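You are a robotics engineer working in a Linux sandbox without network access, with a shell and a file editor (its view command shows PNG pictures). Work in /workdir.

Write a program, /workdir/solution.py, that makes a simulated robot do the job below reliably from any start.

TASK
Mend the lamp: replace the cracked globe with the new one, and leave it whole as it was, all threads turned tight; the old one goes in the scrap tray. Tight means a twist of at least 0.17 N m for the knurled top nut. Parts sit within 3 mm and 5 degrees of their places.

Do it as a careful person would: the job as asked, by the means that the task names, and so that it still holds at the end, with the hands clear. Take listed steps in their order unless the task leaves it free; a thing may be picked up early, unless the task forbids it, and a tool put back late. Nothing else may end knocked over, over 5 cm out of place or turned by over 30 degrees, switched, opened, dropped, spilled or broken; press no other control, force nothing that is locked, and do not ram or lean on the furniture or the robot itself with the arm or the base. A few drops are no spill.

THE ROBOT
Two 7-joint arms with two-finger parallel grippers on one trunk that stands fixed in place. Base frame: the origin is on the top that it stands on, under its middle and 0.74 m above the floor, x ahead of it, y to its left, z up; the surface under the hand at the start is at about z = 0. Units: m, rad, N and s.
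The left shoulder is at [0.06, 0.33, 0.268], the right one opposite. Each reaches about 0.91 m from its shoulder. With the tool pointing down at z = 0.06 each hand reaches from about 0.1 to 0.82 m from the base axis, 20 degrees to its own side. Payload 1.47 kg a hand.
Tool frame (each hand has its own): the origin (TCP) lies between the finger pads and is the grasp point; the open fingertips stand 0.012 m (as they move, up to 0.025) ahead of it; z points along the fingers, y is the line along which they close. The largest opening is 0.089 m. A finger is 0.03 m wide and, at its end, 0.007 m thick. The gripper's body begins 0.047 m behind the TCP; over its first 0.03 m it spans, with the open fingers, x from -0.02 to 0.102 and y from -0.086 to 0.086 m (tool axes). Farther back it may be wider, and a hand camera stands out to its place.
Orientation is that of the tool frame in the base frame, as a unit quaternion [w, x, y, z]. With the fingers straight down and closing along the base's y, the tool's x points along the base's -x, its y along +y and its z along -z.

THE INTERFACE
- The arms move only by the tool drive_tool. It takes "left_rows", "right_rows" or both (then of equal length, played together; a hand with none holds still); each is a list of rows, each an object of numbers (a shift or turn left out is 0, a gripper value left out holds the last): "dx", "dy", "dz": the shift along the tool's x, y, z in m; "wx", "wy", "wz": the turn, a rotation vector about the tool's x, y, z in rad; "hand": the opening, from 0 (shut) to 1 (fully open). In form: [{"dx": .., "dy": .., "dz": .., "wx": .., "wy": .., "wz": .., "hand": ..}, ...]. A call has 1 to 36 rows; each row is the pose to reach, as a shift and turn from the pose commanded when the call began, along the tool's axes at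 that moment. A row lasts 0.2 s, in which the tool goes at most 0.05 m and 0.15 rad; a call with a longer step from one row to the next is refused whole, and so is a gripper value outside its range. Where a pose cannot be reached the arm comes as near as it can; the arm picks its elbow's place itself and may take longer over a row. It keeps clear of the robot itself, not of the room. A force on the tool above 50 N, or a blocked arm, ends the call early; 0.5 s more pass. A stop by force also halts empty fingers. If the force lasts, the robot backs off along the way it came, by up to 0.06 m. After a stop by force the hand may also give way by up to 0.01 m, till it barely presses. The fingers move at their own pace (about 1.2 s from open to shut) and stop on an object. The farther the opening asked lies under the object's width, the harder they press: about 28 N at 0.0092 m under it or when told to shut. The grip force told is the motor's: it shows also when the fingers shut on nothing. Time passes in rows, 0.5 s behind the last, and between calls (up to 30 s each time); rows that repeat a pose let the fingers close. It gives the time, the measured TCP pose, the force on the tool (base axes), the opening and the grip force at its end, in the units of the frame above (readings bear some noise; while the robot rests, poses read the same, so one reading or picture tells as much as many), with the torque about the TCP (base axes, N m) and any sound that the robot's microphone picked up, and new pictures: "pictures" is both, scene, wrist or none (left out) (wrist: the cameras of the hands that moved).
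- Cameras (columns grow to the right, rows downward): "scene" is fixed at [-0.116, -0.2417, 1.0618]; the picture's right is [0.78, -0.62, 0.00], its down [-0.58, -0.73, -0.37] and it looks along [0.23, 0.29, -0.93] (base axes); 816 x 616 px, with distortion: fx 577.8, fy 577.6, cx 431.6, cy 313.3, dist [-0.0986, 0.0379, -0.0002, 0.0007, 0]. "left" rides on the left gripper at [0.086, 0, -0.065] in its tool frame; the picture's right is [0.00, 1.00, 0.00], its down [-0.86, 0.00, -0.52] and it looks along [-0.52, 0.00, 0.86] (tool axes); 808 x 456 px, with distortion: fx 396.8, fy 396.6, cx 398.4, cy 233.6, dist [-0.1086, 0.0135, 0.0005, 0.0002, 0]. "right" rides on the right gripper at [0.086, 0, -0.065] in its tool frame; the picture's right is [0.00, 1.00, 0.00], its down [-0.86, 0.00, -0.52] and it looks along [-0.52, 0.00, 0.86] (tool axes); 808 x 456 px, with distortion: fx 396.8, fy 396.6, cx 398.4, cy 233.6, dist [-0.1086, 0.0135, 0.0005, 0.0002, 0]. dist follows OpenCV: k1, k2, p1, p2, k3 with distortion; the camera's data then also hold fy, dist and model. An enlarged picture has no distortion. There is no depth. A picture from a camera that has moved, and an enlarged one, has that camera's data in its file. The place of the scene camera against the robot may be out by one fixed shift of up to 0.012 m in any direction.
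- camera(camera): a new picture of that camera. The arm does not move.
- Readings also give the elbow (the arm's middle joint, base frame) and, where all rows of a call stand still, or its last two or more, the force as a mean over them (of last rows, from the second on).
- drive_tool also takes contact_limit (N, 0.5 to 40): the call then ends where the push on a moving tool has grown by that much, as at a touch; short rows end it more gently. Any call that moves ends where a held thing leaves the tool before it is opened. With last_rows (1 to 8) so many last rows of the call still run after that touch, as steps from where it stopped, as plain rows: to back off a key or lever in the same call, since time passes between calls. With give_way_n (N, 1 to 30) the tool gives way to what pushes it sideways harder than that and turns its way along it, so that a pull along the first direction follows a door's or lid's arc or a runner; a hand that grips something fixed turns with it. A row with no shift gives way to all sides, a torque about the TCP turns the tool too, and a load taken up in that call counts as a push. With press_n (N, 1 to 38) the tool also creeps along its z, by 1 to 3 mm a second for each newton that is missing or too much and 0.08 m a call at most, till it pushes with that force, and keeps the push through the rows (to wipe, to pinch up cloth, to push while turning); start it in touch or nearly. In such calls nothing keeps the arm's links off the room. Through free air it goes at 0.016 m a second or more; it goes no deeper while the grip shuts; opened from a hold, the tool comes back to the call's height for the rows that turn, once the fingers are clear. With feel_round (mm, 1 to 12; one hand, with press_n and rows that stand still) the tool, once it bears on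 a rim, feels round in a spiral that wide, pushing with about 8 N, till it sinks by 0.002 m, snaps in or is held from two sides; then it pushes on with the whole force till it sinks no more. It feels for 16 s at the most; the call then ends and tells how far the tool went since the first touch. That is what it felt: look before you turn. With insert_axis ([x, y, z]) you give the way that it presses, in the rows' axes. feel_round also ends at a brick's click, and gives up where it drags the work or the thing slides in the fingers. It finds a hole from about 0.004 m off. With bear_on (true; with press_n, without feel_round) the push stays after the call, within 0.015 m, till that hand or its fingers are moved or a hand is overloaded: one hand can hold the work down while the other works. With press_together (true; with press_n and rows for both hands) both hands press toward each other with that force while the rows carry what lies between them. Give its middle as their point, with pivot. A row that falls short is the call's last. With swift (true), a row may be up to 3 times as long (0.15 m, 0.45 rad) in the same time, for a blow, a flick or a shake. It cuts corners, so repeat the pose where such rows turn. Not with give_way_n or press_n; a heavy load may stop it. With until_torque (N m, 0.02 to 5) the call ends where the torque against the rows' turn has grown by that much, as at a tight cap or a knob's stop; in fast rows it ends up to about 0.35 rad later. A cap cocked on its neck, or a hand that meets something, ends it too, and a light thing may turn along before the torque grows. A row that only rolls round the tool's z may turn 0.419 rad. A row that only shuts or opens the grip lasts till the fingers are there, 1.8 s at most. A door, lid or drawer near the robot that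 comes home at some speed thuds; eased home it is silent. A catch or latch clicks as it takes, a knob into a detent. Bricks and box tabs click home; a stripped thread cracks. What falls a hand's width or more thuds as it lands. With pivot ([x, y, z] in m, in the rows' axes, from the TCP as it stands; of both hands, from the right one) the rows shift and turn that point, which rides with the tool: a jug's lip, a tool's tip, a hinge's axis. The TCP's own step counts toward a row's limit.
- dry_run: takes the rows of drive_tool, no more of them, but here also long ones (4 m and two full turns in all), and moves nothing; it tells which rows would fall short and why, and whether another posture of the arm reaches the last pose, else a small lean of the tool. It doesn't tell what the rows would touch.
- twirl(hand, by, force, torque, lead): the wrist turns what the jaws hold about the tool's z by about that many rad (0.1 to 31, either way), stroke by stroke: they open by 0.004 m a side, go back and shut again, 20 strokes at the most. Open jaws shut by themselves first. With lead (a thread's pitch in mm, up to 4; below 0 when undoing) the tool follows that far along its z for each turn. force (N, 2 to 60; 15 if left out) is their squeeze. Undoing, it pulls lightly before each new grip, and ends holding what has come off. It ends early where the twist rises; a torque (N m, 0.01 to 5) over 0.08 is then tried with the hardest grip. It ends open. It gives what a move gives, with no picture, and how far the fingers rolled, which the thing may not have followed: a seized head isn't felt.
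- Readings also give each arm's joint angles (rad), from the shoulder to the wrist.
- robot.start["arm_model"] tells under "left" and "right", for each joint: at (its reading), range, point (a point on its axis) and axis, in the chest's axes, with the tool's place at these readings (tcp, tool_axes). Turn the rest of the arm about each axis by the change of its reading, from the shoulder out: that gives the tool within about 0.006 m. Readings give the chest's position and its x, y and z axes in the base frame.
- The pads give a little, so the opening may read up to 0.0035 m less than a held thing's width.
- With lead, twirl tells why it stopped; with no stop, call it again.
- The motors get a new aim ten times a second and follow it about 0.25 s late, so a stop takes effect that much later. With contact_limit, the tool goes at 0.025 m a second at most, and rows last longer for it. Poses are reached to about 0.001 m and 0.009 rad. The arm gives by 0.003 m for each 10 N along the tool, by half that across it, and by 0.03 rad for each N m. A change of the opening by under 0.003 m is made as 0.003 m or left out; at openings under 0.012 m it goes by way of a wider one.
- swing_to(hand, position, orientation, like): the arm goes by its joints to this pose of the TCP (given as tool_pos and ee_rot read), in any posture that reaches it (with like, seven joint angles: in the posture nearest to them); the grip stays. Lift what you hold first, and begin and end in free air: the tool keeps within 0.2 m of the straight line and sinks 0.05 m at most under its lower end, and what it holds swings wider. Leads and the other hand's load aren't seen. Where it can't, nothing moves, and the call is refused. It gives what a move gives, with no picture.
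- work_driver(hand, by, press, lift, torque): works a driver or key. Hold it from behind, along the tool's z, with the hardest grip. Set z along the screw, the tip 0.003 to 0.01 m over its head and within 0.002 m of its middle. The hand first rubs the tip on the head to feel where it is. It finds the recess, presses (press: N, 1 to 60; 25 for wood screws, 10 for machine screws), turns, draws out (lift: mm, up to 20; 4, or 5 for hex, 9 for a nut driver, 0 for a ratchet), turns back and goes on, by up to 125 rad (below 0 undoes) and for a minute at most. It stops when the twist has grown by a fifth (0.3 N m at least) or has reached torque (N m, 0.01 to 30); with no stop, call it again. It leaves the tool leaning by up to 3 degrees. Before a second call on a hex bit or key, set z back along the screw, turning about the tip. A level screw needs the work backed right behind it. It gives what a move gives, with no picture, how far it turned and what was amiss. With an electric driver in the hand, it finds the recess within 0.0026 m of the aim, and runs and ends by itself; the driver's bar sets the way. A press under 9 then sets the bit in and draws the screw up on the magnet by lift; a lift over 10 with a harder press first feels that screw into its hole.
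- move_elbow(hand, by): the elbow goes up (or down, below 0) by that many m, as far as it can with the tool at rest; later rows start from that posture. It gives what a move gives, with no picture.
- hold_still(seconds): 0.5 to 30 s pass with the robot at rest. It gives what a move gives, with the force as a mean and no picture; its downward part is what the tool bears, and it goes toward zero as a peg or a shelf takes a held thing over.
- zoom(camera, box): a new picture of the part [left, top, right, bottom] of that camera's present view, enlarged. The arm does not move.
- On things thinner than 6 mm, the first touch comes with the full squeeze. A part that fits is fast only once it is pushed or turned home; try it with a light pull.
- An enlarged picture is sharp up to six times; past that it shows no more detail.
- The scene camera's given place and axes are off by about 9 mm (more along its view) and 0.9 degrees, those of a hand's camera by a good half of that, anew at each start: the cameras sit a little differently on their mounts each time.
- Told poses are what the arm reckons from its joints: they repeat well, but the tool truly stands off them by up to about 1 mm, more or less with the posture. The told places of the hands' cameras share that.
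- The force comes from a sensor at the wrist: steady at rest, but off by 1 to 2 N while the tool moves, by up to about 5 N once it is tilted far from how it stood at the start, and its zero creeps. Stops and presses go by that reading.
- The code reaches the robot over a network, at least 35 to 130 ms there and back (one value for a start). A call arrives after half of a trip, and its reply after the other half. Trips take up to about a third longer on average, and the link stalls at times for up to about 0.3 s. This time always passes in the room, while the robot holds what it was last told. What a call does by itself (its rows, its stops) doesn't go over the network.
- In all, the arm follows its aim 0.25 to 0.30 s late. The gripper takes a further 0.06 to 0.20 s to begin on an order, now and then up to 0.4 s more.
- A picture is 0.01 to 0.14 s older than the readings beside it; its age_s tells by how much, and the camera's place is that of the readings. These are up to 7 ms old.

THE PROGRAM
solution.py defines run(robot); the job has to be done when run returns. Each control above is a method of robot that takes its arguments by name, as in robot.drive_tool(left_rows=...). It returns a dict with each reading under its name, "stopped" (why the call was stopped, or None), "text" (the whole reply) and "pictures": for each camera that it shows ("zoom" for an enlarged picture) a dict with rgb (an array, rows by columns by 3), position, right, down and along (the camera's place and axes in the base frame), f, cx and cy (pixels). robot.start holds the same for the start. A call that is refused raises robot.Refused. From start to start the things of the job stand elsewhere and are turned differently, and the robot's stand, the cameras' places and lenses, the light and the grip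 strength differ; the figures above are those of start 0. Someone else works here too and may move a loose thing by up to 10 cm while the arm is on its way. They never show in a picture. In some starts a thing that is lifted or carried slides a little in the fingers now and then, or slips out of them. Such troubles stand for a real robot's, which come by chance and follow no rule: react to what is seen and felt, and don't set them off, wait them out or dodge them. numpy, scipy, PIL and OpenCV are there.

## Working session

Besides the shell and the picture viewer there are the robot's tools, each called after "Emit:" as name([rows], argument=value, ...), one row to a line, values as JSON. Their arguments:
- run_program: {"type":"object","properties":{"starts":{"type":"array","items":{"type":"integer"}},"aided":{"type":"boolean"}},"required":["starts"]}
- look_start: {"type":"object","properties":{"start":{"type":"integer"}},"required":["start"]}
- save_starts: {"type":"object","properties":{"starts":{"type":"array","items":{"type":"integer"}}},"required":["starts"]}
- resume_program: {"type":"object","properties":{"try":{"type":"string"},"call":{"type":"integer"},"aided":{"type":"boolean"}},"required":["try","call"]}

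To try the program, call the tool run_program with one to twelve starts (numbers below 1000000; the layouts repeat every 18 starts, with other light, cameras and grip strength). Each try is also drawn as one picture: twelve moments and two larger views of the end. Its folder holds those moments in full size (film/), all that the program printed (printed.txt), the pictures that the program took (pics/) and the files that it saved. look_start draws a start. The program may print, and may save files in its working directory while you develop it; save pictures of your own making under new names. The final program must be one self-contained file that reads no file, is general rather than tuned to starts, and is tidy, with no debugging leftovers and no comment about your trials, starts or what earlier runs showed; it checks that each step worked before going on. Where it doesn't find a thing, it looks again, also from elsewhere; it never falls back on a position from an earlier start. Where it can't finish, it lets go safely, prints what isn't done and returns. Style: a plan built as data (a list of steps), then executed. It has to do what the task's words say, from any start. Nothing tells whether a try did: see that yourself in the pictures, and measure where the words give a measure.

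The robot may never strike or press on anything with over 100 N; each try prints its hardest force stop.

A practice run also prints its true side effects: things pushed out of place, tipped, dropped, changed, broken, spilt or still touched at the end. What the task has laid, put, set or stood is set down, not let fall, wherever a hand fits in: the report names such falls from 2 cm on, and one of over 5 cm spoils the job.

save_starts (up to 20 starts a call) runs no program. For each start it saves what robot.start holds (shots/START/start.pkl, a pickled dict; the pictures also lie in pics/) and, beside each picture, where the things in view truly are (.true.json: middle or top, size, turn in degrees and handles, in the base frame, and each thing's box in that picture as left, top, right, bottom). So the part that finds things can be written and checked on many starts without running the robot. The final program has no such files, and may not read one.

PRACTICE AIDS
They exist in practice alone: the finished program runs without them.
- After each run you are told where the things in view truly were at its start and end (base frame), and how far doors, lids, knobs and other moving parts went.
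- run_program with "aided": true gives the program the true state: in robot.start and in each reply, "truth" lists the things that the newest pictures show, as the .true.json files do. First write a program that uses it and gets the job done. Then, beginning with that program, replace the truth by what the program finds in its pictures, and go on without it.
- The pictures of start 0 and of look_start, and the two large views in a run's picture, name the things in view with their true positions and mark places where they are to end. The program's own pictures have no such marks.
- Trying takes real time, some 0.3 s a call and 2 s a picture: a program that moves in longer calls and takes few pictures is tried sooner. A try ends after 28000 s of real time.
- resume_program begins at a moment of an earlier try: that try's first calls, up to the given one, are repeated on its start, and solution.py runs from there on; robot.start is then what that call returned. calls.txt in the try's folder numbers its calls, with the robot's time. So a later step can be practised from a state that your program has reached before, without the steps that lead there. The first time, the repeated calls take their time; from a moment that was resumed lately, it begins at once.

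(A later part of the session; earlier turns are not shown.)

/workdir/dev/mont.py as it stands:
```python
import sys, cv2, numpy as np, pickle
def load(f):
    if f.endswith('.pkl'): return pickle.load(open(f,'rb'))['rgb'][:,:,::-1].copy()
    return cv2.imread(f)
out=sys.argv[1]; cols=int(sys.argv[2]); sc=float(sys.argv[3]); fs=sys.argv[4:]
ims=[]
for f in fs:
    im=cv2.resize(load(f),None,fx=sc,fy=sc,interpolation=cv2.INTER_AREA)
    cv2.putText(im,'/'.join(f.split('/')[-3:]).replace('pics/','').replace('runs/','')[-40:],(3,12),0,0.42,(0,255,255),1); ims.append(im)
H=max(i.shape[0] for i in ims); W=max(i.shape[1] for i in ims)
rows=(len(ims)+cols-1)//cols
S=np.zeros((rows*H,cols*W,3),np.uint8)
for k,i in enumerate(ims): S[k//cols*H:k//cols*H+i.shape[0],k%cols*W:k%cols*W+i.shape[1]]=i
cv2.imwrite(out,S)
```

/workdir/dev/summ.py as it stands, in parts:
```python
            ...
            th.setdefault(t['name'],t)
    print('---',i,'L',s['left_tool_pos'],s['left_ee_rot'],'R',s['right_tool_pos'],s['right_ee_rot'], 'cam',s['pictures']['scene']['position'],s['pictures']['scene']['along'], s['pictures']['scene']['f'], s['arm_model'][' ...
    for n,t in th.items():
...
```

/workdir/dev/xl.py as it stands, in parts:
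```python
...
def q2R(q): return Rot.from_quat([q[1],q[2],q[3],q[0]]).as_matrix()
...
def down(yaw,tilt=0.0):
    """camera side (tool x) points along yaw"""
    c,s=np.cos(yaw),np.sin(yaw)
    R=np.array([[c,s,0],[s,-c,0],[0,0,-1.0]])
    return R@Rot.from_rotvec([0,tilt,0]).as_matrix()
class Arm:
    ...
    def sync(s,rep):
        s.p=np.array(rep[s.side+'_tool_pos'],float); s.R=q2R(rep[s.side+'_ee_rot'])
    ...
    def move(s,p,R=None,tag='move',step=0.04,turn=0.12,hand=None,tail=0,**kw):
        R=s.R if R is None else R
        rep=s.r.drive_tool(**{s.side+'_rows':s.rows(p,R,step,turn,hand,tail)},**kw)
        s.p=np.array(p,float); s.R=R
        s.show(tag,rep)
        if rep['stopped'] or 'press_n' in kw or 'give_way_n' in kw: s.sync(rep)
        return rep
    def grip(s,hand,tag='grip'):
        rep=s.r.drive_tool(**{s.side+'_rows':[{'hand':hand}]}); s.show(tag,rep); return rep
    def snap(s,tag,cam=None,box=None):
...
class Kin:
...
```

Emit:
resume_program(try="005_start2", call=21, aided=true)

```text
start 2: the program ran to its end; ended at 70 s after 37 calls; force stops 0; side effects: lamp nut is still touched; picture: runs/006_start2/film.png
truly, at the start (base frame, m): new globe middle [0.407, 0.001, 0.04], turned 32.0 degrees; lamp shade middle [0.438, -0.198, 0.179], turned 135.0 degrees; vent cowl middle [0.438, -0.198, 0.207], turned 135.0 degrees; knurled top nut middle [0.438, -0.198, 0.224], turned 135.0 degrees; cracked globe middle [0.438, -0.198, 0.134], turned 135.0 degrees; scrap tray top [0.587, -0.428, 0.004], turned 137.0 degrees; lamp leaflet middle [0.31, -0.516, 0.133], turned 133.0 degrees; lamp tank middle [0.438, -0.198, 0.112], turned 135.0 degrees; scrap tray middle [0.587, -0.428, 0.02], turned 137.0 degrees
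truly, at the end (base frame, m): new globe middle [0.407, 0.001, 0.04], turned 32.0 degrees; lamp shade middle [0.439, -0.198, 0.179], turned 132.0 degrees; vent cowl middle [0.439, -0.198, 0.207], turned 132.0 degrees; knurled top nut middle [0.439, -0.198, 0.224], turned 132.0 degrees; cracked globe middle [0.439, -0.198, 0.134], turned 132.0 degrees; scrap tray top [0.587, -0.428, 0.004], turned 137.0 degrees; lamp tank middle [0.439, -0.198, 0.112], turned 132.0 degrees; scrap tray middle [0.587, -0.428, 0.02], turned 137.0 degrees; lamp leaflet middle [0.31, -0.516, 0.133], turned 133.0 degrees
: True} [0.4386, -0.1984, 0.2402] [0.1, -0.5, 4.4] [-0.1, -0.07, 0.12] 0.0231 {' cowl': ([0.439, -0.198, 0.207], 168.0), 'p nut': ([0.439, -0.198, 0.224], -174.0), ' tank': ([0.439, -0.198, 0.112], 168.0)} None
0.1 {'press_n': 5, 'bear_on': True} [0.4386, -0.1984, 0.2402] [0.3, -0.6, 4.2] [-0.1, -0.05, 0.17] 0.0231 {' cowl': ([0.439, -0.198, 0.207], 168.0), 'p nut': ([0.439, -0.198, 0.224], -179.0), ' tank': ([0.439, -0.198, 0.112], 168.0)} None
0.1 {'press_n': 5, 'bear_on': True} [0.4386, -0.1984, 0.2402] [-0.1, -0.5, 4.1] [-0.09, -0.05, 0.22] 0.0231 {' cowl': ([0.439, -0.198, 0.207], 168.0), 'p nut': ([0.439, -0.198, 0.224], 176.0), ' tank': ([0.439, -0.198, 0.112], 168.0)} None
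0.1 {'press_n': 5, 'bear_on': True} [0.4386, -0.1984, 0.2401] [0.0, -0.9, 4.3] [-0.08, -0.06, 0.23] 0.0231 {' cowl': ([0.439, -0.198, 0.207], 168.0), 'p nut': ([0.439, -0.198, 0.224], 170.0), ' tank': ([0.439, -0.198, 0.112], 168.0)} None
0.1 {'press_n': 5, 'bear_on': True} [0.4387, -0.1978, 0.24] [-0.2, 0.1, 4.7] [-0.06, -0.07, 0.26] 0.0231 {' cowl': ([0.439, -0.198, 0.207], 165.0), 'p nut': ([0.439, -0.198, 0.224], 165.0), ' tank': ([0.439, -0.198, 0.112], 166.0)} None
0.1 {'press_n': 5, 'bear_on': True} [0.4392, -0.1973, 0.24] [0.8, 1.5, 5.1] [-0.08, -0.05, 0.29] 0.0231 {' cowl': ([0.439, -0.197, 0.207], 160.0), 'p nut': ([0.439, -0.197, 0.224], 160.0), ' tank': ([0.439, -0.197, 0.112], 160.0)} None
0.1 {'press_n': 5, 'bear_on': True} [0.4385, -0.1977, 0.2399] [0.3, -0.6, 5.6] [-0.08, 0.12, 0.25] 0.0231 {' cowl': ([0.439, -0.197, 0.207], 155.0), 'p nut': ([0.439, -0.198, 0.224], 155.0), ' tank': ([0.439, -0.198, 0.112], 155.0)} None
0.1 {'press_n': 5, 'bear_on': True} [0.4382, -0.1978, 0.2399] [-0.4, 0.2, 4.3] [-0.05, -0.16, 0.25] 0.0231 {' cowl': ([0.439, -0.198, 0.207], 149.0), 'p nut': ([0.438, -0.198, 0.224], 149.0), ' tank': ([0.438, -0.198, 0.112], 149.0)} None
0.1 {} [0.4387, -0.1982, 0.2401] [2.1, 0.3, 4.1] [-0.09, 0.07, 0.16] 0.0231 {' cowl': ([0.439, -0.198, 0.207], 144.0), 'p nut': ([0.439, -0.198, 0.224], 143.0), ' tank': ([0.439, -0.198, 0.112], 143.0)} None
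0.1 {} [0.4382, -0.198, 0.24] [-0.2, 0.4, 5.0] [-0.06, 0.02, 0.27] 0.0231 {' cowl': ([0.439, -0.198, 0.207], 138.0), 'p nut': ([0.438, -0.198, 0.224], 138.0), ' tank': ([0.438, -0.198, 0.112], 138.0)} None
0.1 {} [0.4386, -0.1983, 0.24] [-0.2, 0.5, 5.2] [-0.04, 0.06, 0.29] 0.0231 {' cowl': ([0.439, -0.198, 0.207], 133.0), 'p nut': ([0.439, -0.198, 0.224], 132.0), ' tank': ([0.439, -0.198, 0.112], 132.0)} None
```

```bash
cd /workdir && cat $(ls -d runs/* | tail -1)/printed.txt | sed "s/'//g; s/, bear_on: True//" | cut -c1-330 | head -20
```

```text
[0.6, 0.6, 0.1] [-0.03, 0.01, 0.0]
-0.1 {} [0.4381, -0.1982, 0.2409] [0.0, 0.3, 0.1] [-0.03, 0.02, -0.21] 0.0244 { cowl: ([0.438, -0.198, 0.207], 140.0), p nut: ([0.438, -0.198, 0.224], 140.0),  tank: ([0.438, -0.198, 0.112], 140.0)} None
-0.1 {} [0.4379, -0.1981, 0.2409] [-0.1, 0.3, -0.3] [-0.05, 0.01, -0.19] 0.0244 { cowl: ([0.438, -0.198, 0.207], 145.0), p nut: ([0.438, -0.198, 0.224], 146.0),  tank: ([0.438, -0.198, 0.112], 145.0)} None
-0.1 {} [0.4379, -0.1982, 0.2409] [-0.2, 0.1, -0.1] [-0.04, 0.02, -0.16] 0.0244 { cowl: ([0.438, -0.198, 0.207], 150.0), p nut: ([0.438, -0.198, 0.224], 152.0),  tank: ([0.438, -0.198, 0.112], 150.0)} None
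-0.1 {} [0.4379, -0.1983, 0.2409] [-0.2, 0.2, -0.2] [-0.02, -0.01, -0.12] 0.0244 { cowl: ([0.438, -0.198, 0.207], 155.0), p nut: ([0.438, -0.198, 0.224], 158.0),  tank: ([0.438, -0.198, 0.112], 155.0)} None
-0.1 {} [0.438, -0.1984, 0.2408] [-0.2, 0.3, -0.2] [-0.02, 0.04, -0.15] 0.0244 { cowl: ([0.438, -0.198, 0.207], 159.0), p nut: ([0.438, -0.198, 0.224], 163.0),  tank: ([0.438, -0.198, 0.112], 159.0)} None
-0.1 {} [0.438, -0.1984, 0.2408] [-0.2, 0.3, 0.1] [-0.07, -0.01, -0.13] 0.0244 { cowl: ([0.438, -0.198, 0.207], 165.0), p nut: ([0.438, -0.198, 0.224], 169.0),  tank: ([0.438, -0.198, 0.112], 165.0)} None
-0.1 {press_n: 5} [0.4386, -0.1983, 0.2408] [-1.6, -0.1, 5.3] [-0.06, 0.05, -0.22] 0.0244 { cowl: ([0.439, -0.198, 0.207], 168.0), p nut: ([0.439, -0.199, 0.224], 175.0),  tank: ([0.439, -0.199, 0.112], 168.0)} None
-0.1 {press_n: 5} [0.4385, -0.1983, 0.2408] [0.1, 0.1, 4.5] [-0.12, 0.1, -0.19] 0.0244 { cowl: ([0.439, -0.198, 0.207], 168.0), p nut: ([0.439, -0.199, 0.224], -180.0),  tank: ([0.439, -0.199, 0.112], 168.0)} None
-0.1 {press_n: 5} [0.4385, -0.1983, 0.2408] [0.3, -0.1, 4.5] [-0.11, 0.06, -0.13] 0.0244 { cowl: ([0.439, -0.198, 0.207], 168.0), p nut: ([0.439, -0.199, 0.224], -174.0),  tank: ([0.439, -0.199, 0.112], 168.0)} None
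-0.1 {press_n: 5} [0.4385, -0.1983, 0.2408] [0.1, -0.4, 4.4] [-0.08, 0.03, -0.07] 0.0244 { cowl: ([0.439, -0.198, 0.207], 168.0), p nut: ([0.439, -0.199, 0.224], -168.0),  tank: ([0.439, -0.199, 0.112], 168.0)} None
-0.1 {press_n: 5} [0.4385, -0.1984, 0.2408] [0.3, -0.4, 4.4] [-0.1, 0.05, -0.02] 0.0244 { cowl: ([0.439, -0.198, 0.207], 168.0), p nut: ([0.439, -0.198, 0.224], -162.0),  tank: ([0.439, -0.198, 0.112], 168.0)} None
-0.1 {press_n: 5} [0.4385, -0.1984, 0.2408] [-0.6, -1.0, 6.3] [-0.11, 0.07, -0.03] 0.0244 { cowl: ([0.439, -0.198, 0.207], 168.0), p nut: ([0.439, -0.198, 0.224], -156.0),  tank: ([0.439, -0.198, 0.112], 168.0)} None
-0.1 {press_n: 5} [0.4385, -0.1984, 0.2409] [-0.5, -0.9, 6.5] [-0.1, 0.07, -0.02] 0.0244 { cowl: ([0.439, -0.198, 0.207], 168.0), p nut: ([0.439, -0.198, 0.224], -150.0),  tank: ([0.439, -0.198, 0.112], 168.0)} None
-0.1 {press_n: 5} [0.4385, -0.1984, 0.2409] [0.2, -0.5, 4.5] [-0.08, 0.05, -0.02] 0.0244 { cowl: ([0.439, -0.198, 0.207], 168.0), p nut: ([0.439, -0.198, 0.224], -145.0),  tank: ([0.439, -0.198, 0.112], 168.0)} None
-0.1 {press_n: 5} [0.4385, -0.1983, 0.2409] [0.1, -0.7, 4.7] [-0.08, 0.06, -0.03] 0.0244 { cowl: ([0.439, -0.198, 0.207], 168.0), p nut: ([0.439, -0.198, 0.224], -139.0),  tank: ([0.439, -0.198, 0.112], 168.0)} None
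-0.1 {press_n: 5} [0.4385, -0.1984, 0.2409] [-0.1, -0.4, 4.5] [-0.09, -0.01, -0.03] 0.0244 { cowl: ([0.439, -0.198, 0.207], 168.0), p nut: ([0.439, -0.198, 0.224], -133.0),  tank: ([0.439, -0.198, 0.112], 168.0)} None
0.1 {press_n: 5} [0.4384, -0.1984, 0.2409] [0.2, -0.2, 4.4] [-0.13, 0.03, 0.02] 0.0244 { cowl: ([0.439, -0.198, 0.207], 168.0), p nut: ([0.439, -0.198, 0.224], -138.0),  tank: ([0.439, -0.198, 0.112], 168.0)} None
0.1 {press_n: 5} [0.4385, -0.1983, 0.2408] [-0.9, -1.1, 6.3] [-0.06, 0.02, 0.03] 0.0244 { cowl: ([0.439, -0.198, 0.207], 168.0), p nut: ([0.439, -0.198, 0.224], -144.0),  tank: ([0.439, -0.198, 0.112], 168.0)} None
0.1 {press_n: 5} [0.4386, -0.1983, 0.2408] [-0.8, -0.5, 6.0] [-0.19, -0.04, 0.03] 0.0244 { cowl: ([0.439, -0.198, 0.207], 168.0), p nut: ([0.439, -0.198, 0.224], -149.0),  tank: ([0.439, -0.198, 0.112], 168.0)} None
```

```bash
cd /workdir && cat > dev/ex5.py <<'E'
def T(rep,n):
    for t in rep.get('truth') or []:
        if n in t['name'] and 'centre' in t: return t
def run(robot):
    a=Arm(robot,'right',[]); k=Kin(robot.start,'right')
    L=np.array([0.4383,-0.198,0]); Y=np.radians(19)
    def brief(tag,rep):
        t=T(rep,'nut'); u=T(rep,'tank')
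        print(tag,rep['time'],rep['right_tool_pos'],rep['right_ft_force'],rep['right_ft_torque'],rep['right_grip_width'],t and (t['centre'],t['yaw'],t['tilt']),u and (u['centre'],u['yaw']),rep['stopped'])
    a.snap('x')
    rep=robot.drive_tool(right_rows=[{}]*4,press_n=7,bear_on=True); brief('press',rep)
    rep=robot.drive_tool(right_rows=[{'wz':-0.1*i} for i in range(1,7)],press_n=7,bear_on=True); brief('break',rep)
    a.sync(rep)
    z=0.2408
    a.move(L+[0,0,z],down(Y-0.7))
    yaw=-0.7
    def roll(by,dz=0,hand=None):
        n=int(np.ceil(abs(by)/0.4))
        rows=[{'wz':-by*i/n,'dz':-dz*i/n} for i in range(1,n+1)]
        try: rep=robot.drive_tool(right_rows=rows)
        except robot.Refused as e:
            print('refused',e); rep=robot.drive_tool(right_rows=[{'wz':r['wz']} for r in rows]+[rows[-1]])
        return rep
    total=0.6
    for s in range(14):
        by=2.2-yaw; dz=by/6.283*0.001
        rep=roll(by,dz); z+=dz; total+=by; brief('stroke %.1f'%total,rep)
        rep=robot.drive_tool(right_rows=[{'dz':-0.001}]*3); brief('  pull',rep)
        if rep['right_ft_force'][2]>-1.3 and total>20: break
        rep=robot.drive_tool(right_rows=[{'dz':0.001},{'dz':0.001,'hand':0.37}])
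        rep=roll(-4.4); yaw=-2.2
        a.sync(rep); a.move(L+[0,0,z],down(Y+yaw),'re')
        rep=robot.drive_tool(right_rows=[{'hand':0}]); brief('  shut',rep)
    a.sync(rep)
    a.move(a.p+[0,0,0.02],tag='lift',step=0.01)
    a.move(L+[0,0,0.28],down(Y))
    a.snap('nut_held')
E
cat dev/xl.py dev/ex5.py > solution.py
```

```text
(no output)
```

Emit:
resume_program(try="005_start2", call=21, aided=true)

```text
start 2: the program ran to its end; ended at 111 s after 45 calls; force stops 0; side effects: lamp tank was pushed out of place; lamp nut is still touched; picture: runs/007_start2/film.png
truly, at the start (base frame, m): new globe middle [0.407, 0.001, 0.04], turned 32.0 degrees; lamp shade middle [0.438, -0.198, 0.179], turned 135.0 degrees; vent cowl middle [0.438, -0.198, 0.207], turned 135.0 degrees; knurled top nut middle [0.438, -0.198, 0.224], turned 135.0 degrees; cracked globe middle [0.438, -0.198, 0.134], turned 135.0 degrees; scrap tray top [0.587, -0.428, 0.004], turned 137.0 degrees; lamp leaflet middle [0.31, -0.516, 0.133], turned 133.0 degrees; lamp tank middle [0.438, -0.198, 0.112], turned 135.0 degrees; scrap tray middle [0.587, -0.428, 0.02], turned 137.0 degrees
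truly, at the end (base frame, m): new globe middle [0.407, 0.001, 0.04], turned 32.0 degrees; lamp shade middle [0.437, -0.199, 0.213], turned 62.0 degrees; vent cowl middle [0.437, -0.198, 0.241], turned -131.0 degrees; knurled top nut middle [0.438, -0.198, 0.262], turned -93.0 degrees; cracked globe middle [0.437, -0.199, 0.168], turned 62.0 degrees; scrap tray top [0.587, -0.428, 0.004], turned 137.0 degrees; lamp tank middle [0.437, -0.198, 0.147], turned 66.0 degrees; scrap tray middle [0.587, -0.428, 0.02], turned 137.0 degrees; lamp leaflet middle [0.31, -0.516, 0.133], turned 133.0 degrees
27] [-0.5, 0.5, -0.2] [-0.02, 0.0, 0.0] 0.0241 ([0.439, -0.199, 0.226], 14.0, 0) ([0.439, -0.199, 0.112], 176.0) None
stroke 21.1 81.6 [0.4384, -0.1976, 0.244] [0.9, 2.9, -0.6] [0.0, 0.01, 0.02] 0.0231 ([0.438, -0.197, 0.227], -102.0, 0) ([0.438, -0.196, 0.113], -178.0) None
  pull 82.8 [0.4384, -0.1976, 0.244] [0.8, 2.2, -3.2] [-0.02, -0.01, 0.02] 0.0231 ([0.438, -0.197, 0.227], -102.0, 0) ([0.438, -0.196, 0.113], -178.0) None
[re] t=88.0 p=[0.4385, -0.1982, 0.2438] dp=[ 0.2 -0.2 -0.3] dR=[0.0032 0.0024 0.001 ] F=[0.0, 0.2, -0.4] T=[-0.03, -0.01, 0.0] w=0.0324 g=0.0 q=[0.002, -0.25, 0.305, 2.244, 0.087, 1.14, 2.129] stop=None
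    >> ["right joints allow a turn about the tool's z of: [0.873, -5.236]"]
  shut 89.2 [0.4383, -0.1969, 0.2439] [-1.9, 1.5, -0.2] [-0.01, 0.06, 0.02] 0.0248 ([0.439, -0.195, 0.227], -102.0, 0) ([0.439, -0.195, 0.112], -178.0) None
stroke 25.5 92.0 [0.438, -0.1989, 0.245] [-3.2, 0.0, 1.0] [-0.11, 0.13, -0.01] 0.0248 ([0.44, -0.2, 0.228], 150.0, 0) ([0.439, -0.2, 0.113], -172.0) None
  pull 93.3 [0.4383, -0.1982, 0.245] [-2.1, -0.5, -2.5] [-0.14, 0.03, -0.01] 0.0248 ([0.44, -0.199, 0.228], 150.0, 0) ([0.439, -0.2, 0.113], -172.0) None
[re] t=98.4 p=[0.4387, -0.1986, 0.2448] dp=[ 0.4 -0.6  0. ] dR=[0.0016 0.0012 0.0066] F=[0.0, 0.5, -0.4] T=[-0.07, 0.0, 0.0] w=0.0328 g=0.1 q=[0.042, -0.248, 0.269, 2.243, 0.073, 1.141, 2.135] stop=None
    >> ["right joints allow a turn about the tool's z of: [0.873, -5.411]"]
  shut 99.8 [0.4383, -0.1985, 0.2447] [-1.7, 0.7, -0.3] [-0.04, 0.03, 0.02] 0.0244 ([0.438, -0.2, 0.227], 150.0, 0) ([0.438, -0.2, 0.112], -172.0) None
stroke 29.9 102.6 [0.4388, -0.1985, 0.246] [2.3, 0.0, -0.1] [-0.03, -0.04, -0.01] 0.0231 ([0.439, -0.198, 0.229], 34.0, 1) ([0.44, -0.199, 0.113], -167.0) None
  pull 103.9 [0.4387, -0.1985, 0.2461] [2.3, -0.1, -0.2] [-0.05, -0.09, 0.01] 0.0231 ([0.439, -0.198, 0.229], 34.0, 1) ([0.44, -0.199, 0.113], -168.0) None
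[lift] t=105.7 p=[0.4385, -0.199, 0.2669] dp=[-0.2 -0.5  0.8] dR=[-0.0013  0.0025 -0.    ] F=[-0.2, 0.6, -10.1] T=[-0.07, -0.03, -0.01] w=0.0231 g=27.9 q=[0.494, -0.258, -0.143, 2.196, -0.042, 1.201, -2.168] stop=None
    >> ["right joints allow a turn about the tool's z of: [5.411, -0.873]"]
[move] t=110.9 p=[0.4374, -0.1985, 0.2795] dp=[-0.9 -0.5 -0.5] dR=[0.003  0.0066 0.002 ] F=[0.3, 0.3, -9.5] T=[-0.04, 0.01, 0.0] w=0.0231 g=27.6 q=[0.243, -0.26, 0.08, 2.159, 0.026, 1.246, -0.021] stop=None
    >> ["right joints allow a turn about the tool's z of: [3.142, -3.142]"]
```

```bash
cd /workdir && cat $(ls -d runs/* | tail -1)/printed.txt | grep -v "joints allow" | grep -v '^\[re' | cut -c1-230 | head -24; tail -2 $(ls -d runs/* | tail -1)/calls.txt
```

```text
press 34.3 [0.4383, -0.1978, 0.2409] [-3.0, -0.5, 7.3] [-0.08, 0.11, -0.01] 0.0244 ([0.439, -0.198, 0.224], 135.0, 0) ([0.438, -0.198, 0.112], 135.0) None
break 36.1 [0.439, -0.198, 0.2409] [-0.7, -0.1, 6.3] [-0.08, 0.03, -0.04] 0.0244 ([0.439, -0.198, 0.224], 169.0, 0) ([0.439, -0.198, 0.112], 142.0) None
[move] t=37.0 p=[0.439, -0.198, 0.2409] dp=[0.7 0.  0.1] dR=[-0.0011 -0.0059  0.0003] F=[1.2, -0.1, 7.1] T=[-0.1, -0.01, -0.04] w=0.0244 g=27.5 q=[0.201, -0.241, 0.126, 2.255, 0.031, 1.121, 0.677] stop=None
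stroke 3.5 39.2 [0.4391, -0.198, 0.2414] [1.2, 0.1, 7.3] [-0.1, 0.02, -0.02] 0.0244 ([0.439, -0.198, 0.224], -25.0, 0) ([0.439, -0.198, 0.112], 142.0) None
  pull 40.4 [0.439, -0.198, 0.2414] [1.6, 0.2, 5.4] [0.0, -0.06, -0.02] 0.0244 ([0.439, -0.198, 0.224], -25.0, 0) ([0.439, -0.198, 0.112], 142.0) None
  shut 47.2 [0.4386, -0.199, 0.2397] [2.1, -0.5, -0.5] [-0.03, -0.03, 0.0] 0.0248 ([0.439, -0.198, 0.224], -24.0, 0) ([0.439, -0.198, 0.112], 142.0) None
stroke 7.9 50.0 [0.437, -0.199, 0.2411] [-2.4, -1.1, 1.2] [0.01, 0.03, -0.02] 0.0248 ([0.438, -0.2, 0.225], -132.0, 1) ([0.437, -0.2, 0.113], 151.0) None
  pull 51.2 [0.4371, -0.1989, 0.2411] [-2.5, -0.8, 1.2] [-0.03, 0.02, 0.0] 0.0248 ([0.438, -0.2, 0.225], -132.0, 1) ([0.437, -0.2, 0.113], 151.0) None
  shut 57.8 [0.4378, -0.198, 0.2422] [-2.8, 0.6, 0.4] [-0.04, 0.01, -0.02] 0.0231 ([0.437, -0.201, 0.225], -130.0, 0) ([0.437, -0.201, 0.112], 151.0) None
stroke 12.3 60.6 [0.4386, -0.1987, 0.2427] [-1.3, 2.0, -0.7] [0.06, -0.02, 0.01] 0.0231 ([0.436, -0.197, 0.226], 122.0, 0) ([0.436, -0.197, 0.112], 171.0) None
  pull 61.8 [0.4384, -0.1984, 0.2426] [-1.1, 1.7, -3.1] [0.0, 0.01, 0.01] 0.0231 ([0.436, -0.197, 0.225], 122.0, 0) ([0.436, -0.197, 0.112], 171.0) None
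  shut 68.2 [0.4376, -0.1976, 0.2427] [-2.6, 0.7, 0.6] [0.0, 0.04, 0.0] 0.0248 ([0.438, -0.197, 0.226], 122.0, 0) ([0.437, -0.197, 0.113], 171.0) None
stroke 16.7 71.0 [0.4383, -0.1985, 0.2432] [-0.6, -0.4, -0.4] [-0.02, -0.01, 0.02] 0.0248 ([0.439, -0.199, 0.226], 14.0, 0) ([0.439, -0.199, 0.112], 176.0) None
  pull 72.2 [0.4383, -0.1986, 0.2432] [0.5, 0.2, -3.2] [0.01, -0.02, 0.03] 0.0248 ([0.439, -0.199, 0.226], 14.0, 0) ([0.439, -0.199, 0.112], 176.0) None
  shut 78.8 [0.4392, -0.1983, 0.2427] [-0.5, 0.5, -0.2] [-0.02, 0.0, 0.0] 0.0241 ([0.439, -0.199, 0.226], 14.0, 0) ([0.439, -0.199, 0.112], 176.0) None
stroke 21.1 81.6 [0.4384, -0.1976, 0.244] [0.9, 2.9, -0.6] [0.0, 0.01, 0.02] 0.0231 ([0.438, -0.197, 0.227], -102.0, 0) ([0.438, -0.196, 0.113], -178.0) None
  pull 82.8 [0.4384, -0.1976, 0.244] [0.8, 2.2, -3.2] [-0.02, -0.01, 0.02] 0.0231 ([0.438, -0.197, 0.227], -102.0, 0) ([0.438, -0.196, 0.113], -178.0) None
  shut 89.2 [0.4383, -0.1969, 0.2439] [-1.9, 1.5, -0.2] [-0.01, 0.06, 0.02] 0.0248 ([0.439, -0.195, 0.227], -102.0, 0) ([0.439, -0.195, 0.112], -178.0) None
stroke 25.5 92.0 [0.438, -0.1989, 0.245] [-3.2, 0.0, 1.0] [-0.11, 0.13, -0.01] 0.0248 ([0.44, -0.2, 0.228], 150.0, 0) ([0.439, -0.2, 0.113], -172.0) None
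  pull 93.3 [0.4383, -0.1982, 0.245] [-2.1, -0.5, -2.5] [-0.14, 0.03, -0.01] 0.0248 ([0.44, -0.199, 0.228], 150.0, 0) ([0.439, -0.2, 0.113], -172.0) None
  shut 99.8 [0.4383, -0.1985, 0.2447] [-1.7, 0.7, -0.3] [-0.04, 0.03, 0.02] 0.0244 ([0.438, -0.2, 0.227], 150.0, 0) ([0.438, -0.2, 0.112], -172.0) None
stroke 29.9 102.6 [0.4388, -0.1985, 0.246] [2.3, 0.0, -0.1] [-0.03, -0.04, -0.01] 0.0231 ([0.439, -0.198, 0.229], 34.0, 1) ([0.44, -0.199, 0.113], -167.0) None
  pull 103.9 [0.4387, -0.1985, 0.2461] [2.3, -0.1, -0.2] [-0.05, -0.09, 0.01] 0.0231 ([0.439, -0.198, 0.229], 34.0, 1) ([0.44, -0.199, 0.113], -168.0) None
[lift] t=105.7 p=[0.4385, -0.199, 0.2669] dp=[-0.2 -0.5  0.8] dR=[-0.0013  0.0025 -0.    ] F=[-0.2, 0.6, -10.1] T=[-0.07, -0.03, -0.01] w=0.0231 g=27.9 q=[0.494, -0.258, -0.143, 2.196, -0.042, 1.201, -2.168] stop=None
65 110.9 s drive_tool
66 111.0 s camera
```

```bash
cd /workdir && python3 - <<'E'
import pickle,glob
for f in sorted(glob.glob('runs/004_start2/snap*.pkl')):
    d=pickle.load(open(f,'rb'))
    print(f[-20:],[(t['name'][-5:],t['centre'],t['yaw']) for t in d['truth'] if 'tank' in t['name'] or 'nut' in t['name']])
import numpy as np, sys
sys.path.insert(0,'dev')
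from xl import *
for f in sorted(glob.glob('runs/005_start2/snap*.pkl'))[:3]:
    d=pickle.load(open(f,'rb')); R=q2R(d['ee_rot'])
    print(d['f'],d['fy'],d['cx'],d['cy'],d['dist'],R.T@(d['position']-d['tool_pos']),R.T@d['right'],R.T@d['along'])
for i in range(18):
    s=pickle.load(open(f'shots/{i}/start.pkl','rb'))
    for side in ['left','right']:
        d=s['pictures'][side]; R=q2R(s[side+'_ee_rot'])
        if side=='right': print(i,d['rgb'].shape,d['f'],d['cx'],d['cy'],d['dist'],np.round(R.T@(d['position']-s[side+'_tool_pos']),4),np.round(R.T@d['along'],3),s['pictures']['left']['f'],s['pictures']['scene']['rgb'].shape)
E
python3 dev/mont.py dev/m.png 3 0.66 runs/005_start2/snap_right_0[0-8]*.pkl
```

```text
ight_00_nut_open.pkl [('p nut', [0.438, -0.198, 0.224], 135.0), (' tank', [0.438, -0.198, 0.112], 135.0)]
ight_01_nut_shut.pkl [('p nut', [0.438, -0.198, 0.224], 135.0), (' tank', [0.438, -0.198, 0.112], 135.0)]
snap_right_02_tw.pkl [('p nut', [0.438, -0.197, 0.225], 94.0), (' tank', [0.438, -0.197, 0.112], -19.0)]
snap_right_03_tw.pkl [('p nut', [0.438, -0.197, 0.227], 61.0), (' tank', [0.438, -0.197, 0.112], -19.0)]
snap_right_04_tw.pkl [('p nut', [0.438, -0.197, 0.229], 29.0), (' tank', [0.438, -0.197, 0.112], -19.0)]
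snap_right_05_tw.pkl [('p nut', [0.438, -0.197, 0.234], 149.0), (' tank', [0.438, -0.197, 0.112], -19.0)]
_right_06_lifted.pkl [('p nut', [0.438, -0.197, 0.265], 149.0), (' tank', [0.438, -0.197, 0.112], -19.0)]
right_07_liftedz.pkl [('p nut', [0.438, -0.197, 0.265], 149.0), (' tank', [0.438, -0.197, 0.112], -19.0)]
396.8 396.6 398.4 233.6 [-0.1086  0.0135  0.0005  0.0002  0.    ] [ 0.08575598  0.00057235 -0.06586953] [ 1.11021971e-03  9.99939945e-01 -8.32363306e-04] [-0.51695953  0.00117584  0.85602136]
396.8 396.6 398.4 233.6 [-0.1086  0.0135  0.0005  0.0002  0.    ] [ 8.66941432e-02  4.47572173e-05 -6.56394206e-02] [3.27572853e-03 1.00001933e+00 9.84234168e-04] [-5.16565952e-01  7.86120935e-04  8.56232918e-01]
396.8 396.6 398.4 233.6 [-0.1086  0.0135  0.0005  0.0002  0.    ] [ 0.08554465  0.00040627 -0.06606601] [-3.59170979e-04  1.00001062e+00 -9.01329023e-05] [-5.15380907e-01 -1.15662606e-04  8.56912724e-01]
0 (456, 808, 3) 396.8 398.4 233.6 [-0.1086  0.0135  0.0005  0.0002  0.    ] [ 0.0867  0.0008 -0.0664] [-0.517  0.001  0.856] 396.8 (616, 816, 3)
1 (456, 808, 3) 396.8 398.4 233.6 [-0.1086  0.0135  0.0005  0.0002  0.    ] [ 0.087  -0.0006 -0.066 ] [-0.518 -0.     0.855] 396.8 (616, 816, 3)
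2 (456, 808, 3) 396.8 398.4 233.6 [-0.1086  0.0135  0.0005  0.0002  0.    ] [ 0.0863 -0.0007 -0.0662] [-0.517  0.001  0.856] 396.8 (616, 816, 3)
3 (456, 808, 3) 396.8 398.4 233.6 [-0.1086  0.0135  0.0005  0.0002  0.    ] [ 0.0854 -0.0001 -0.0662] [-0.516 -0.001  0.857] 396.8 (616, 816, 3)
4 (456, 808, 3) 396.8 398.4 233.6 [-0.1086  0.0135  0.0005  0.0002  0.    ] [ 0.0871  0.0001 -0.0666] [-0.517  0.     0.856] 396.8 (616, 816, 3)
5 (456, 808, 3) 396.8 398.4 233.6 [-0.1086  0.0135  0.0005  0.0002  0.    ] [ 0.0858 -0.0004 -0.066 ] [-0.516  0.001  0.856] 396.8 (616, 816, 3)
6 (456, 808, 3) 396.8 398.4 233.6 [-0.1086  0.0135  0.0005  0.0002  0.    ] [ 0.0868  0.0002 -0.0661] [-0.517 -0.     0.856] 396.8 (616, 816, 3)
7 (456, 808, 3) 396.8 398.4 233.6 [-0.1086  0.0135  0.0005  0.0002  0.    ] [ 0.0859 -0.0002 -0.0659] [-0.518 -0.001  0.856] 396.8 (616, 816, 3)
8 (456, 808, 3) 396.8 398.4 233.6 [-0.1086  0.0135  0.0005  0.0002  0.    ] [ 0.0861 -0.0001 -0.0662] [-0.516 -0.002  0.856] 396.8 (616, 816, 3)
9 (456, 808, 3) 396.8 398.4 233.6 [-0.1086  0.0135  0.0005  0.0002  0.    ] [ 0.0867 -0.0003 -0.0661] [-0.516  0.     0.856] 396.8 (616, 816, 3)
10 (456, 808, 3) 396.8 398.4 233.6 [-0.1086  0.0135  0.0005  0.0002  0.    ] [ 0.0865 -0.0006 -0.0663] [-0.517 -0.     0.856] 396.8 (616, 816, 3)
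11 (456, 808, 3) 396.8 398.4 233.6 [-0.1086  0.0135  0.0005  0.0002  0.    ] [ 0.086  -0.0002 -0.0661] [-0.515 -0.     0.857] 396.8 (616, 816, 3)
12 (456, 808, 3) 396.8 398.4 233.6 [-0.1086  0.0135  0.0005  0.0002  0.    ] [ 0.0861  0.0008 -0.0668] [-0.516 -0.001  0.856] 396.8 (616, 816, 3)
13 (456, 808, 3) 396.8 398.4 233.6 [-0.1086  0.0135  0.0005  0.0002  0.    ] [ 0.0875  0.     -0.0662] [-0.517  0.     0.856] 396.8 (616, 816, 3)
14 (456, 808, 3) 396.8 398.4 233.6 [-0.1086  0.0135  0.0005  0.0002  0.    ] [ 0.0857  0.0002 -0.0661] [-0.517  0.     0.856] 396.8 (616, 816, 3)
15 (456, 808, 3) 396.8 398.4 233.6 [-0.1086  0.0135  0.0005  0.0002  0.    ] [ 0.087  -0.0004 -0.0659] [-0.517  0.001  0.856] 396.8 (616, 816, 3)
16 (456, 808, 3) 396.8 398.4 233.6 [-0.1086  0.0135  0.0005  0.0002  0.    ] [ 0.0858 -0.0003 -0.0662] [-0.517  0.     0.856] 396.8 (616, 816, 3)
17 (456, 808, 3) 396.8 398.4 233.6 [-0.1086  0.0135  0.0005  0.0002  0.    ] [ 0.0866 -0.0004 -0.0667] [-0.515  0.002  0.857] 396.8 (616, 816, 3)
```

View /workdir/dev/m.png

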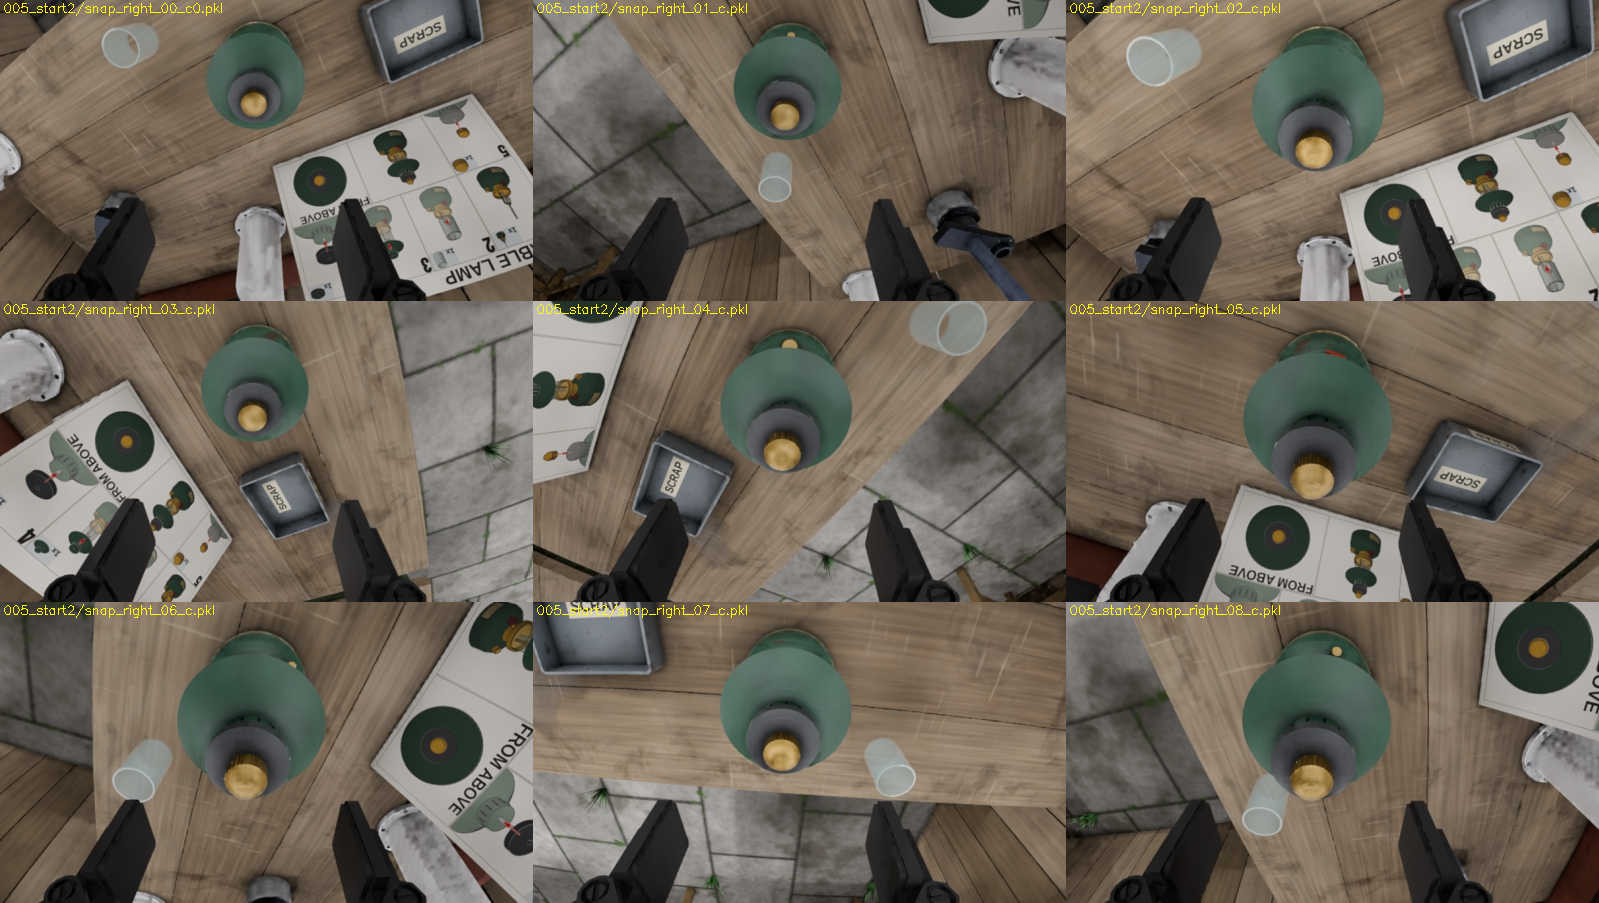

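```bash
cd /workdir && cat > dev/ex6.py <<'E'
def T(rep,n):
    for t in rep.get('truth') or []:
        if n in t['name'] and 'centre' in t: return t
def run(robot):
    a=Arm(robot,'right',[]); k=Kin(robot.start,'right')
    L=np.array([0.4383,-0.198,0]); Y=np.radians(19)
    def brief(tag,rep,names=('nut','tank')):
        print(tag,rep['time'],rep['right_tool_pos'],rep['right_ee_rot'],rep['right_ft_force'],rep['right_ft_torque'],rep['right_grip_width'],rep['right_joint angles'],[(n,t['centre'],t['yaw'],t['tilt']) for n in names for t in [T(rep,n)] if t],rep['stopped'])
    a.show=lambda tag,rep: brief(tag,rep,a.names); a.names=('nut','tank')
    a.snap('x')
    rep=robot.drive_tool(right_rows=[{}]*4,press_n=8,bear_on=True); brief('press',rep)
    rep=robot.drive_tool(right_rows=[{'wz':-0.05*i} for i in range(1,13)],press_n=8,bear_on=True); brief('break',rep)
    a.grip(0.4); a.sync(rep)
    a.move(L+[0,0,0.2408],down(Y-1.2))
    t0=time.time()
    for i in range(2):
        rep=robot.twirl(hand='right',by=-31,force=15,lead=-1.0); brief('twirl',rep); print(rep['text'].split('\n')[-3:],time.time()-t0)
        if rep['stopped']: break
    a.sync(rep)
    a.move(a.p+[0,0,0.02],tag='lift',step=0.01)
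    a.move(L+[0,0,0.28],down(Y))
    def shots(tag):
        a.snap(tag); a.snap(tag+'_z',box=[200,180,560,456])
    shots('nut_held')
    spots={'nut':np.array([0.34,-0.05,0]),'cowl':np.array([0.52,-0.07,0]),'shade':np.array([0.27,0.05,0])}
    def put(n,zt,op,high):
        P=spots[n]
        a.move(P+[0,0,high]); a.move(P+[0,0,zt+0.012])
        rep=a.move(P+[0,0,zt-0.004],step=0.002,contact_limit=3,tag='touch')
        a.grip(op); a.move(a.p+[0,0,0.03]); shots(n+'_table1'); a.move(P+[0,0,zt+0.09]); shots(n+'_table2'); a.move(P+[0,0,high])
    put('nut',0.0265,0.5,0.28)
    for n,z,zb,op,high in [('cowl',0.2235,0.200,0.8,0.29),('shade',0.2095,0.157,0.72,0.31)]:
        a.names=(n,'tank')
        a.move(L+[0,0,high],hand=op); shots(n+'_on'); a.move(L+[0,0,z+0.02]); a.move(L+[0,0,z],step=0.01); a.grip(0.0); shots(n+'_grip')
        a.move(L+[0,0,high],step=0.012,tag='lift'); shots(n+'_held')
        put(n,z-zb,op,high)
    a.names=('cracked','tank')
    a.move(L+[0,0,0.31],hand=1.0); shots('globe_on'); a.move(L+[0,0,0.23]); shots('globe_on2'); a.move(L+[0,0,0.182],step=0.01); a.grip(0.0); shots('globe_grip')
    a.move(L+[0,0,0.33],step=0.012,tag='lift'); shots('globe_held')
    spots['old']=np.array([0.587,-0.428,0.004])
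    put('old',0.088,1.0,0.33)
    a.move(L+[0,0,0.33]); shots('bare'); a.move(L+[0,0,0.24]); shots('bare2'); a.move(L+[0,0,0.33])
    a.move(L+[0.15,0,0.22],down(Y,0.9)); shots('bare_side'); a.move(L+[0.05,0,0.35],down(Y))
    a.snap('scene',cam='scene')
E
cat dev/xl.py dev/ex6.py > solution.py
```

```text
(no output)
```

Emit:
resume_program(try="005_start2", call=21, aided=true)

```text
start 2: the program crashed; ended at 180 s after 14 calls; force stops 1, the hardest at 57 N; side effects: lamp shade is still touched; picture: runs/008_start2/film.png
truly, at the start (base frame, m): new globe middle [0.407, 0.001, 0.04], turned 32.0 degrees; lamp shade middle [0.438, -0.198, 0.179], turned 135.0 degrees; vent cowl middle [0.438, -0.198, 0.207], turned 135.0 degrees; knurled top nut middle [0.438, -0.198, 0.224], turned 135.0 degrees; cracked globe middle [0.438, -0.198, 0.134], turned 135.0 degrees; scrap tray top [0.587, -0.428, 0.004], turned 137.0 degrees; lamp leaflet middle [0.31, -0.516, 0.133], turned 133.0 degrees; lamp tank middle [0.438, -0.198, 0.112], turned 135.0 degrees; scrap tray middle [0.587, -0.428, 0.02], turned 137.0 degrees
truly, at the end (base frame, m): new globe middle [0.407, 0.001, 0.04], turned 32.0 degrees; lamp shade middle [0.44, -0.198, 0.182], turned 139.0 degrees; vent cowl middle [0.439, -0.196, 0.21], turned 133.0 degrees; knurled top nut middle [0.439, -0.196, 0.228], turned 33.0 degrees; cracked globe middle [0.44, -0.197, 0.134], turned 142.0 degrees; scrap tray top [0.587, -0.428, 0.004], turned 137.0 degrees; lamp tank middle [0.439, -0.196, 0.112], turned 146.0 degrees; scrap tray middle [0.587, -0.428, 0.02], turned 137.0 degrees; lamp leaflet middle [0.31, -0.516, 0.133], turned 133.0 degrees
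] None
['chest axes: [[1.0, 0.0, 0.0], [0.0, 1.0, 0.0], [0.0, 0.0, 1.0]]', 'fingers rolled: -16.581', 'strokes: 6'] 98.65012216567993
twirl 170.3 [0.4381, -0.196, 0.243] [0.001, 0.0, 1.0, 0.006] [0.1, 0.4, -0.4] [-0.06, 0.02, 0.0] 0.0376 [0.478, -0.244, -0.134, 2.251, -0.023, 1.126, -2.782] [('nut', [0.438, -0.196, 0.228], 34.0, 0), ('tank', [0.438, -0.196, 0.112], 146.0, 0)] None
['chest axes: [[1.0, 0.0, 0.0], [0.0, 1.0, 0.0], [0.0, 0.0, 1.0]]', 'fingers rolled: -12.566', 'strokes: 5'] 187.51310968399048
lift 171.6 [0.4378, -0.1959, 0.2633] [0.001, 0.0, 1.0, 0.007] [0.1, 0.8, -0.9] [-0.11, 0.01, 0.0] 0.0376 [0.478, -0.258, -0.131, 2.208, -0.024, 1.185, -2.78] [('nut', [0.438, -0.196, 0.228], 34.0, 0), ('tank', [0.438, -0.196, 0.112], 146.0, 0)] None
move 177.0 [0.4385, -0.1979, 0.2797] [0.0, 0.987, 0.162, 0.0] [0.0, 0.6, -0.5] [-0.09, 0.0, 0.0] 0.0376 [0.159, -0.264, 0.159, 2.161, 0.044, 1.241, -0.028] [('nut', [0.438, -0.196, 0.228], 34.0, 0), ('tank', [0.438, -0.196, 0.112], 146.0, 0)] None
move 178.4 [0.3832, -0.1149, 0.2799] [0.001, 0.987, 0.163, 0.0] [-0.1, 0.4, -0.5] [-0.04, -0.01, 0.0] 0.0376 [0.25, -0.316, 0.297, 2.199, 0.094, 1.25, 0.175] [('nut', [0.438, -0.196, 0.228], 34.0, 0), ('tank', [0.438, -0.196, 0.112], 146.0, 0)] None
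move 180.4 [0.3888, -0.1065, 0.1207] [0.024, 0.987, 0.158, 0.029] [-2.1, 1.4, 1.4] [-0.19, -0.19, -0.09] 0.0376 [0.253, -0.099, 0.372, 2.491, -0.051, 0.712, 0.344] [('nut', [0.439, -0.196, 0.228], 33.0, 0), ('tank', [0.439, -0.196, 0.112], 146.0, 0)] stopped in row 7 (right hand): the force on the tool passed its limit at 57 N (the readings are from after the stop); the commanded pose is now the measured one
Traceback (most recent call last):
  File "solution.py", line 123, in run
    put('nut',0.0265,0.5,0.28)
    ~~~^^^^^^^^^^^^^^^^^^^^^^^
  File "solution.py", line 121, in put
    rep=a.move(P+[0,0,zt-0.004],step=0.002,contact_limit=3,tag='touch')
  File "solution.py", line 34, in move
    rep=s.r.drive_tool(**{s.side+'_rows':s.rows(p,R,step,turn,hand,tail)},**kw)
Refused: the rows must be a list of 1 to 36 entries
```

```bash
cd /workdir && cat $(ls -d runs/* | tail -1)/printed.txt | grep -v '^move' | cut -c1-300 | head -24; tail -2 $(ls -d runs/* | tail -1)/calls.txt
```

```text
press 34.3 [0.4382, -0.1978, 0.2409] [-0.001, 0.884, -0.468, -0.001] [-1.8, -0.7, 8.4] [-0.1, 0.12, -0.02] 0.0244 [0.14, -0.241, 0.182, 2.251, 0.049, 1.127, 1.269] [('nut', [0.438, -0.198, 0.224], 135.0, 0), ('tank', [0.438, -0.198, 0.112], 135.0, 0)] None
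break 37.3 [0.4395, -0.1982, 0.2409] [-0.002, 0.983, -0.185, 0.001] [-1.8, -0.5, 8.1] [-0.07, -0.04, -0.03] 0.0244 [0.201, -0.239, 0.124, 2.255, 0.035, 1.121, 0.677] [('nut', [0.439, -0.198, 0.224], 169.0, 0), ('tank', [0.439, -0.198, 0.112], 136.0, 0)] None
grip 38.5 [0.4385, -0.1979, 0.2373] [-0.001, 0.983, -0.184, 0.002] [0.5, 0.7, 2.7] [-0.08, 0.04, 0.01] 0.0356 [0.201, -0.239, 0.124, 2.265, 0.033, 1.11, 0.677] [('nut', [0.439, -0.198, 0.224], 169.0, 0), ('tank', [0.439, -0.198, 0.112], 136.0, 0)] None
twirl 107.5 [0.4381, -0.1968, 0.2412] [0.004, 0.001, 1.0, 0.002] [0.0, 0.1, -0.2] [-0.01, -0.01, 0.0] 0.038 [0.489, -0.246, -0.14, 2.26, -0.038, 1.117, -2.77] [('nut', [0.438, -0.197, 0.226], 37.0, 0), ('tank', [0.438, -0.197, 0.112], 144.0, 0)] None
['chest axes: [[1.0, 0.0, 0.0], [0.0, 1.0, 0.0], [0.0, 0.0, 1.0]]', 'fingers rolled: -16.581', 'strokes: 6'] 98.65012216567993
twirl 170.3 [0.4381, -0.196, 0.243] [0.001, 0.0, 1.0, 0.006] [0.1, 0.4, -0.4] [-0.06, 0.02, 0.0] 0.0376 [0.478, -0.244, -0.134, 2.251, -0.023, 1.126, -2.782] [('nut', [0.438, -0.196, 0.228], 34.0, 0), ('tank', [0.438, -0.196, 0.112], 146.0, 0)] None
['chest axes: [[1.0, 0.0, 0.0], [0.0, 1.0, 0.0], [0.0, 0.0, 1.0]]', 'fingers rolled: -12.566', 'strokes: 5'] 187.51310968399048
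lift 171.6 [0.4378, -0.1959, 0.2633] [0.001, 0.0, 1.0, 0.007] [0.1, 0.8, -0.9] [-0.11, 0.01, 0.0] 0.0376 [0.478, -0.258, -0.131, 2.208, -0.024, 1.185, -2.78] [('nut', [0.438, -0.196, 0.228], 34.0, 0), ('tank', [0.438, -0.196, 0.112], 146.0, 0)] None
Traceback (most recent call last):
  File "solution.py", line 123, in run
    put('nut',0.0265,0.5,0.28)
    ~~~^^^^^^^^^^^^^^^^^^^^^^^
  File "solution.py", line 121, in put
    rep=a.move(P+[0,0,zt-0.004],step=0.002,contact_limit=3,tag='touch')
  File "solution.py", line 34, in move
    rep=s.r.drive_tool(**{s.side+'_rows':s.rows(p,R,step,turn,hand,tail)},**kw)
33 178.4 s drive_tool
34 180.4 s drive_tool
```

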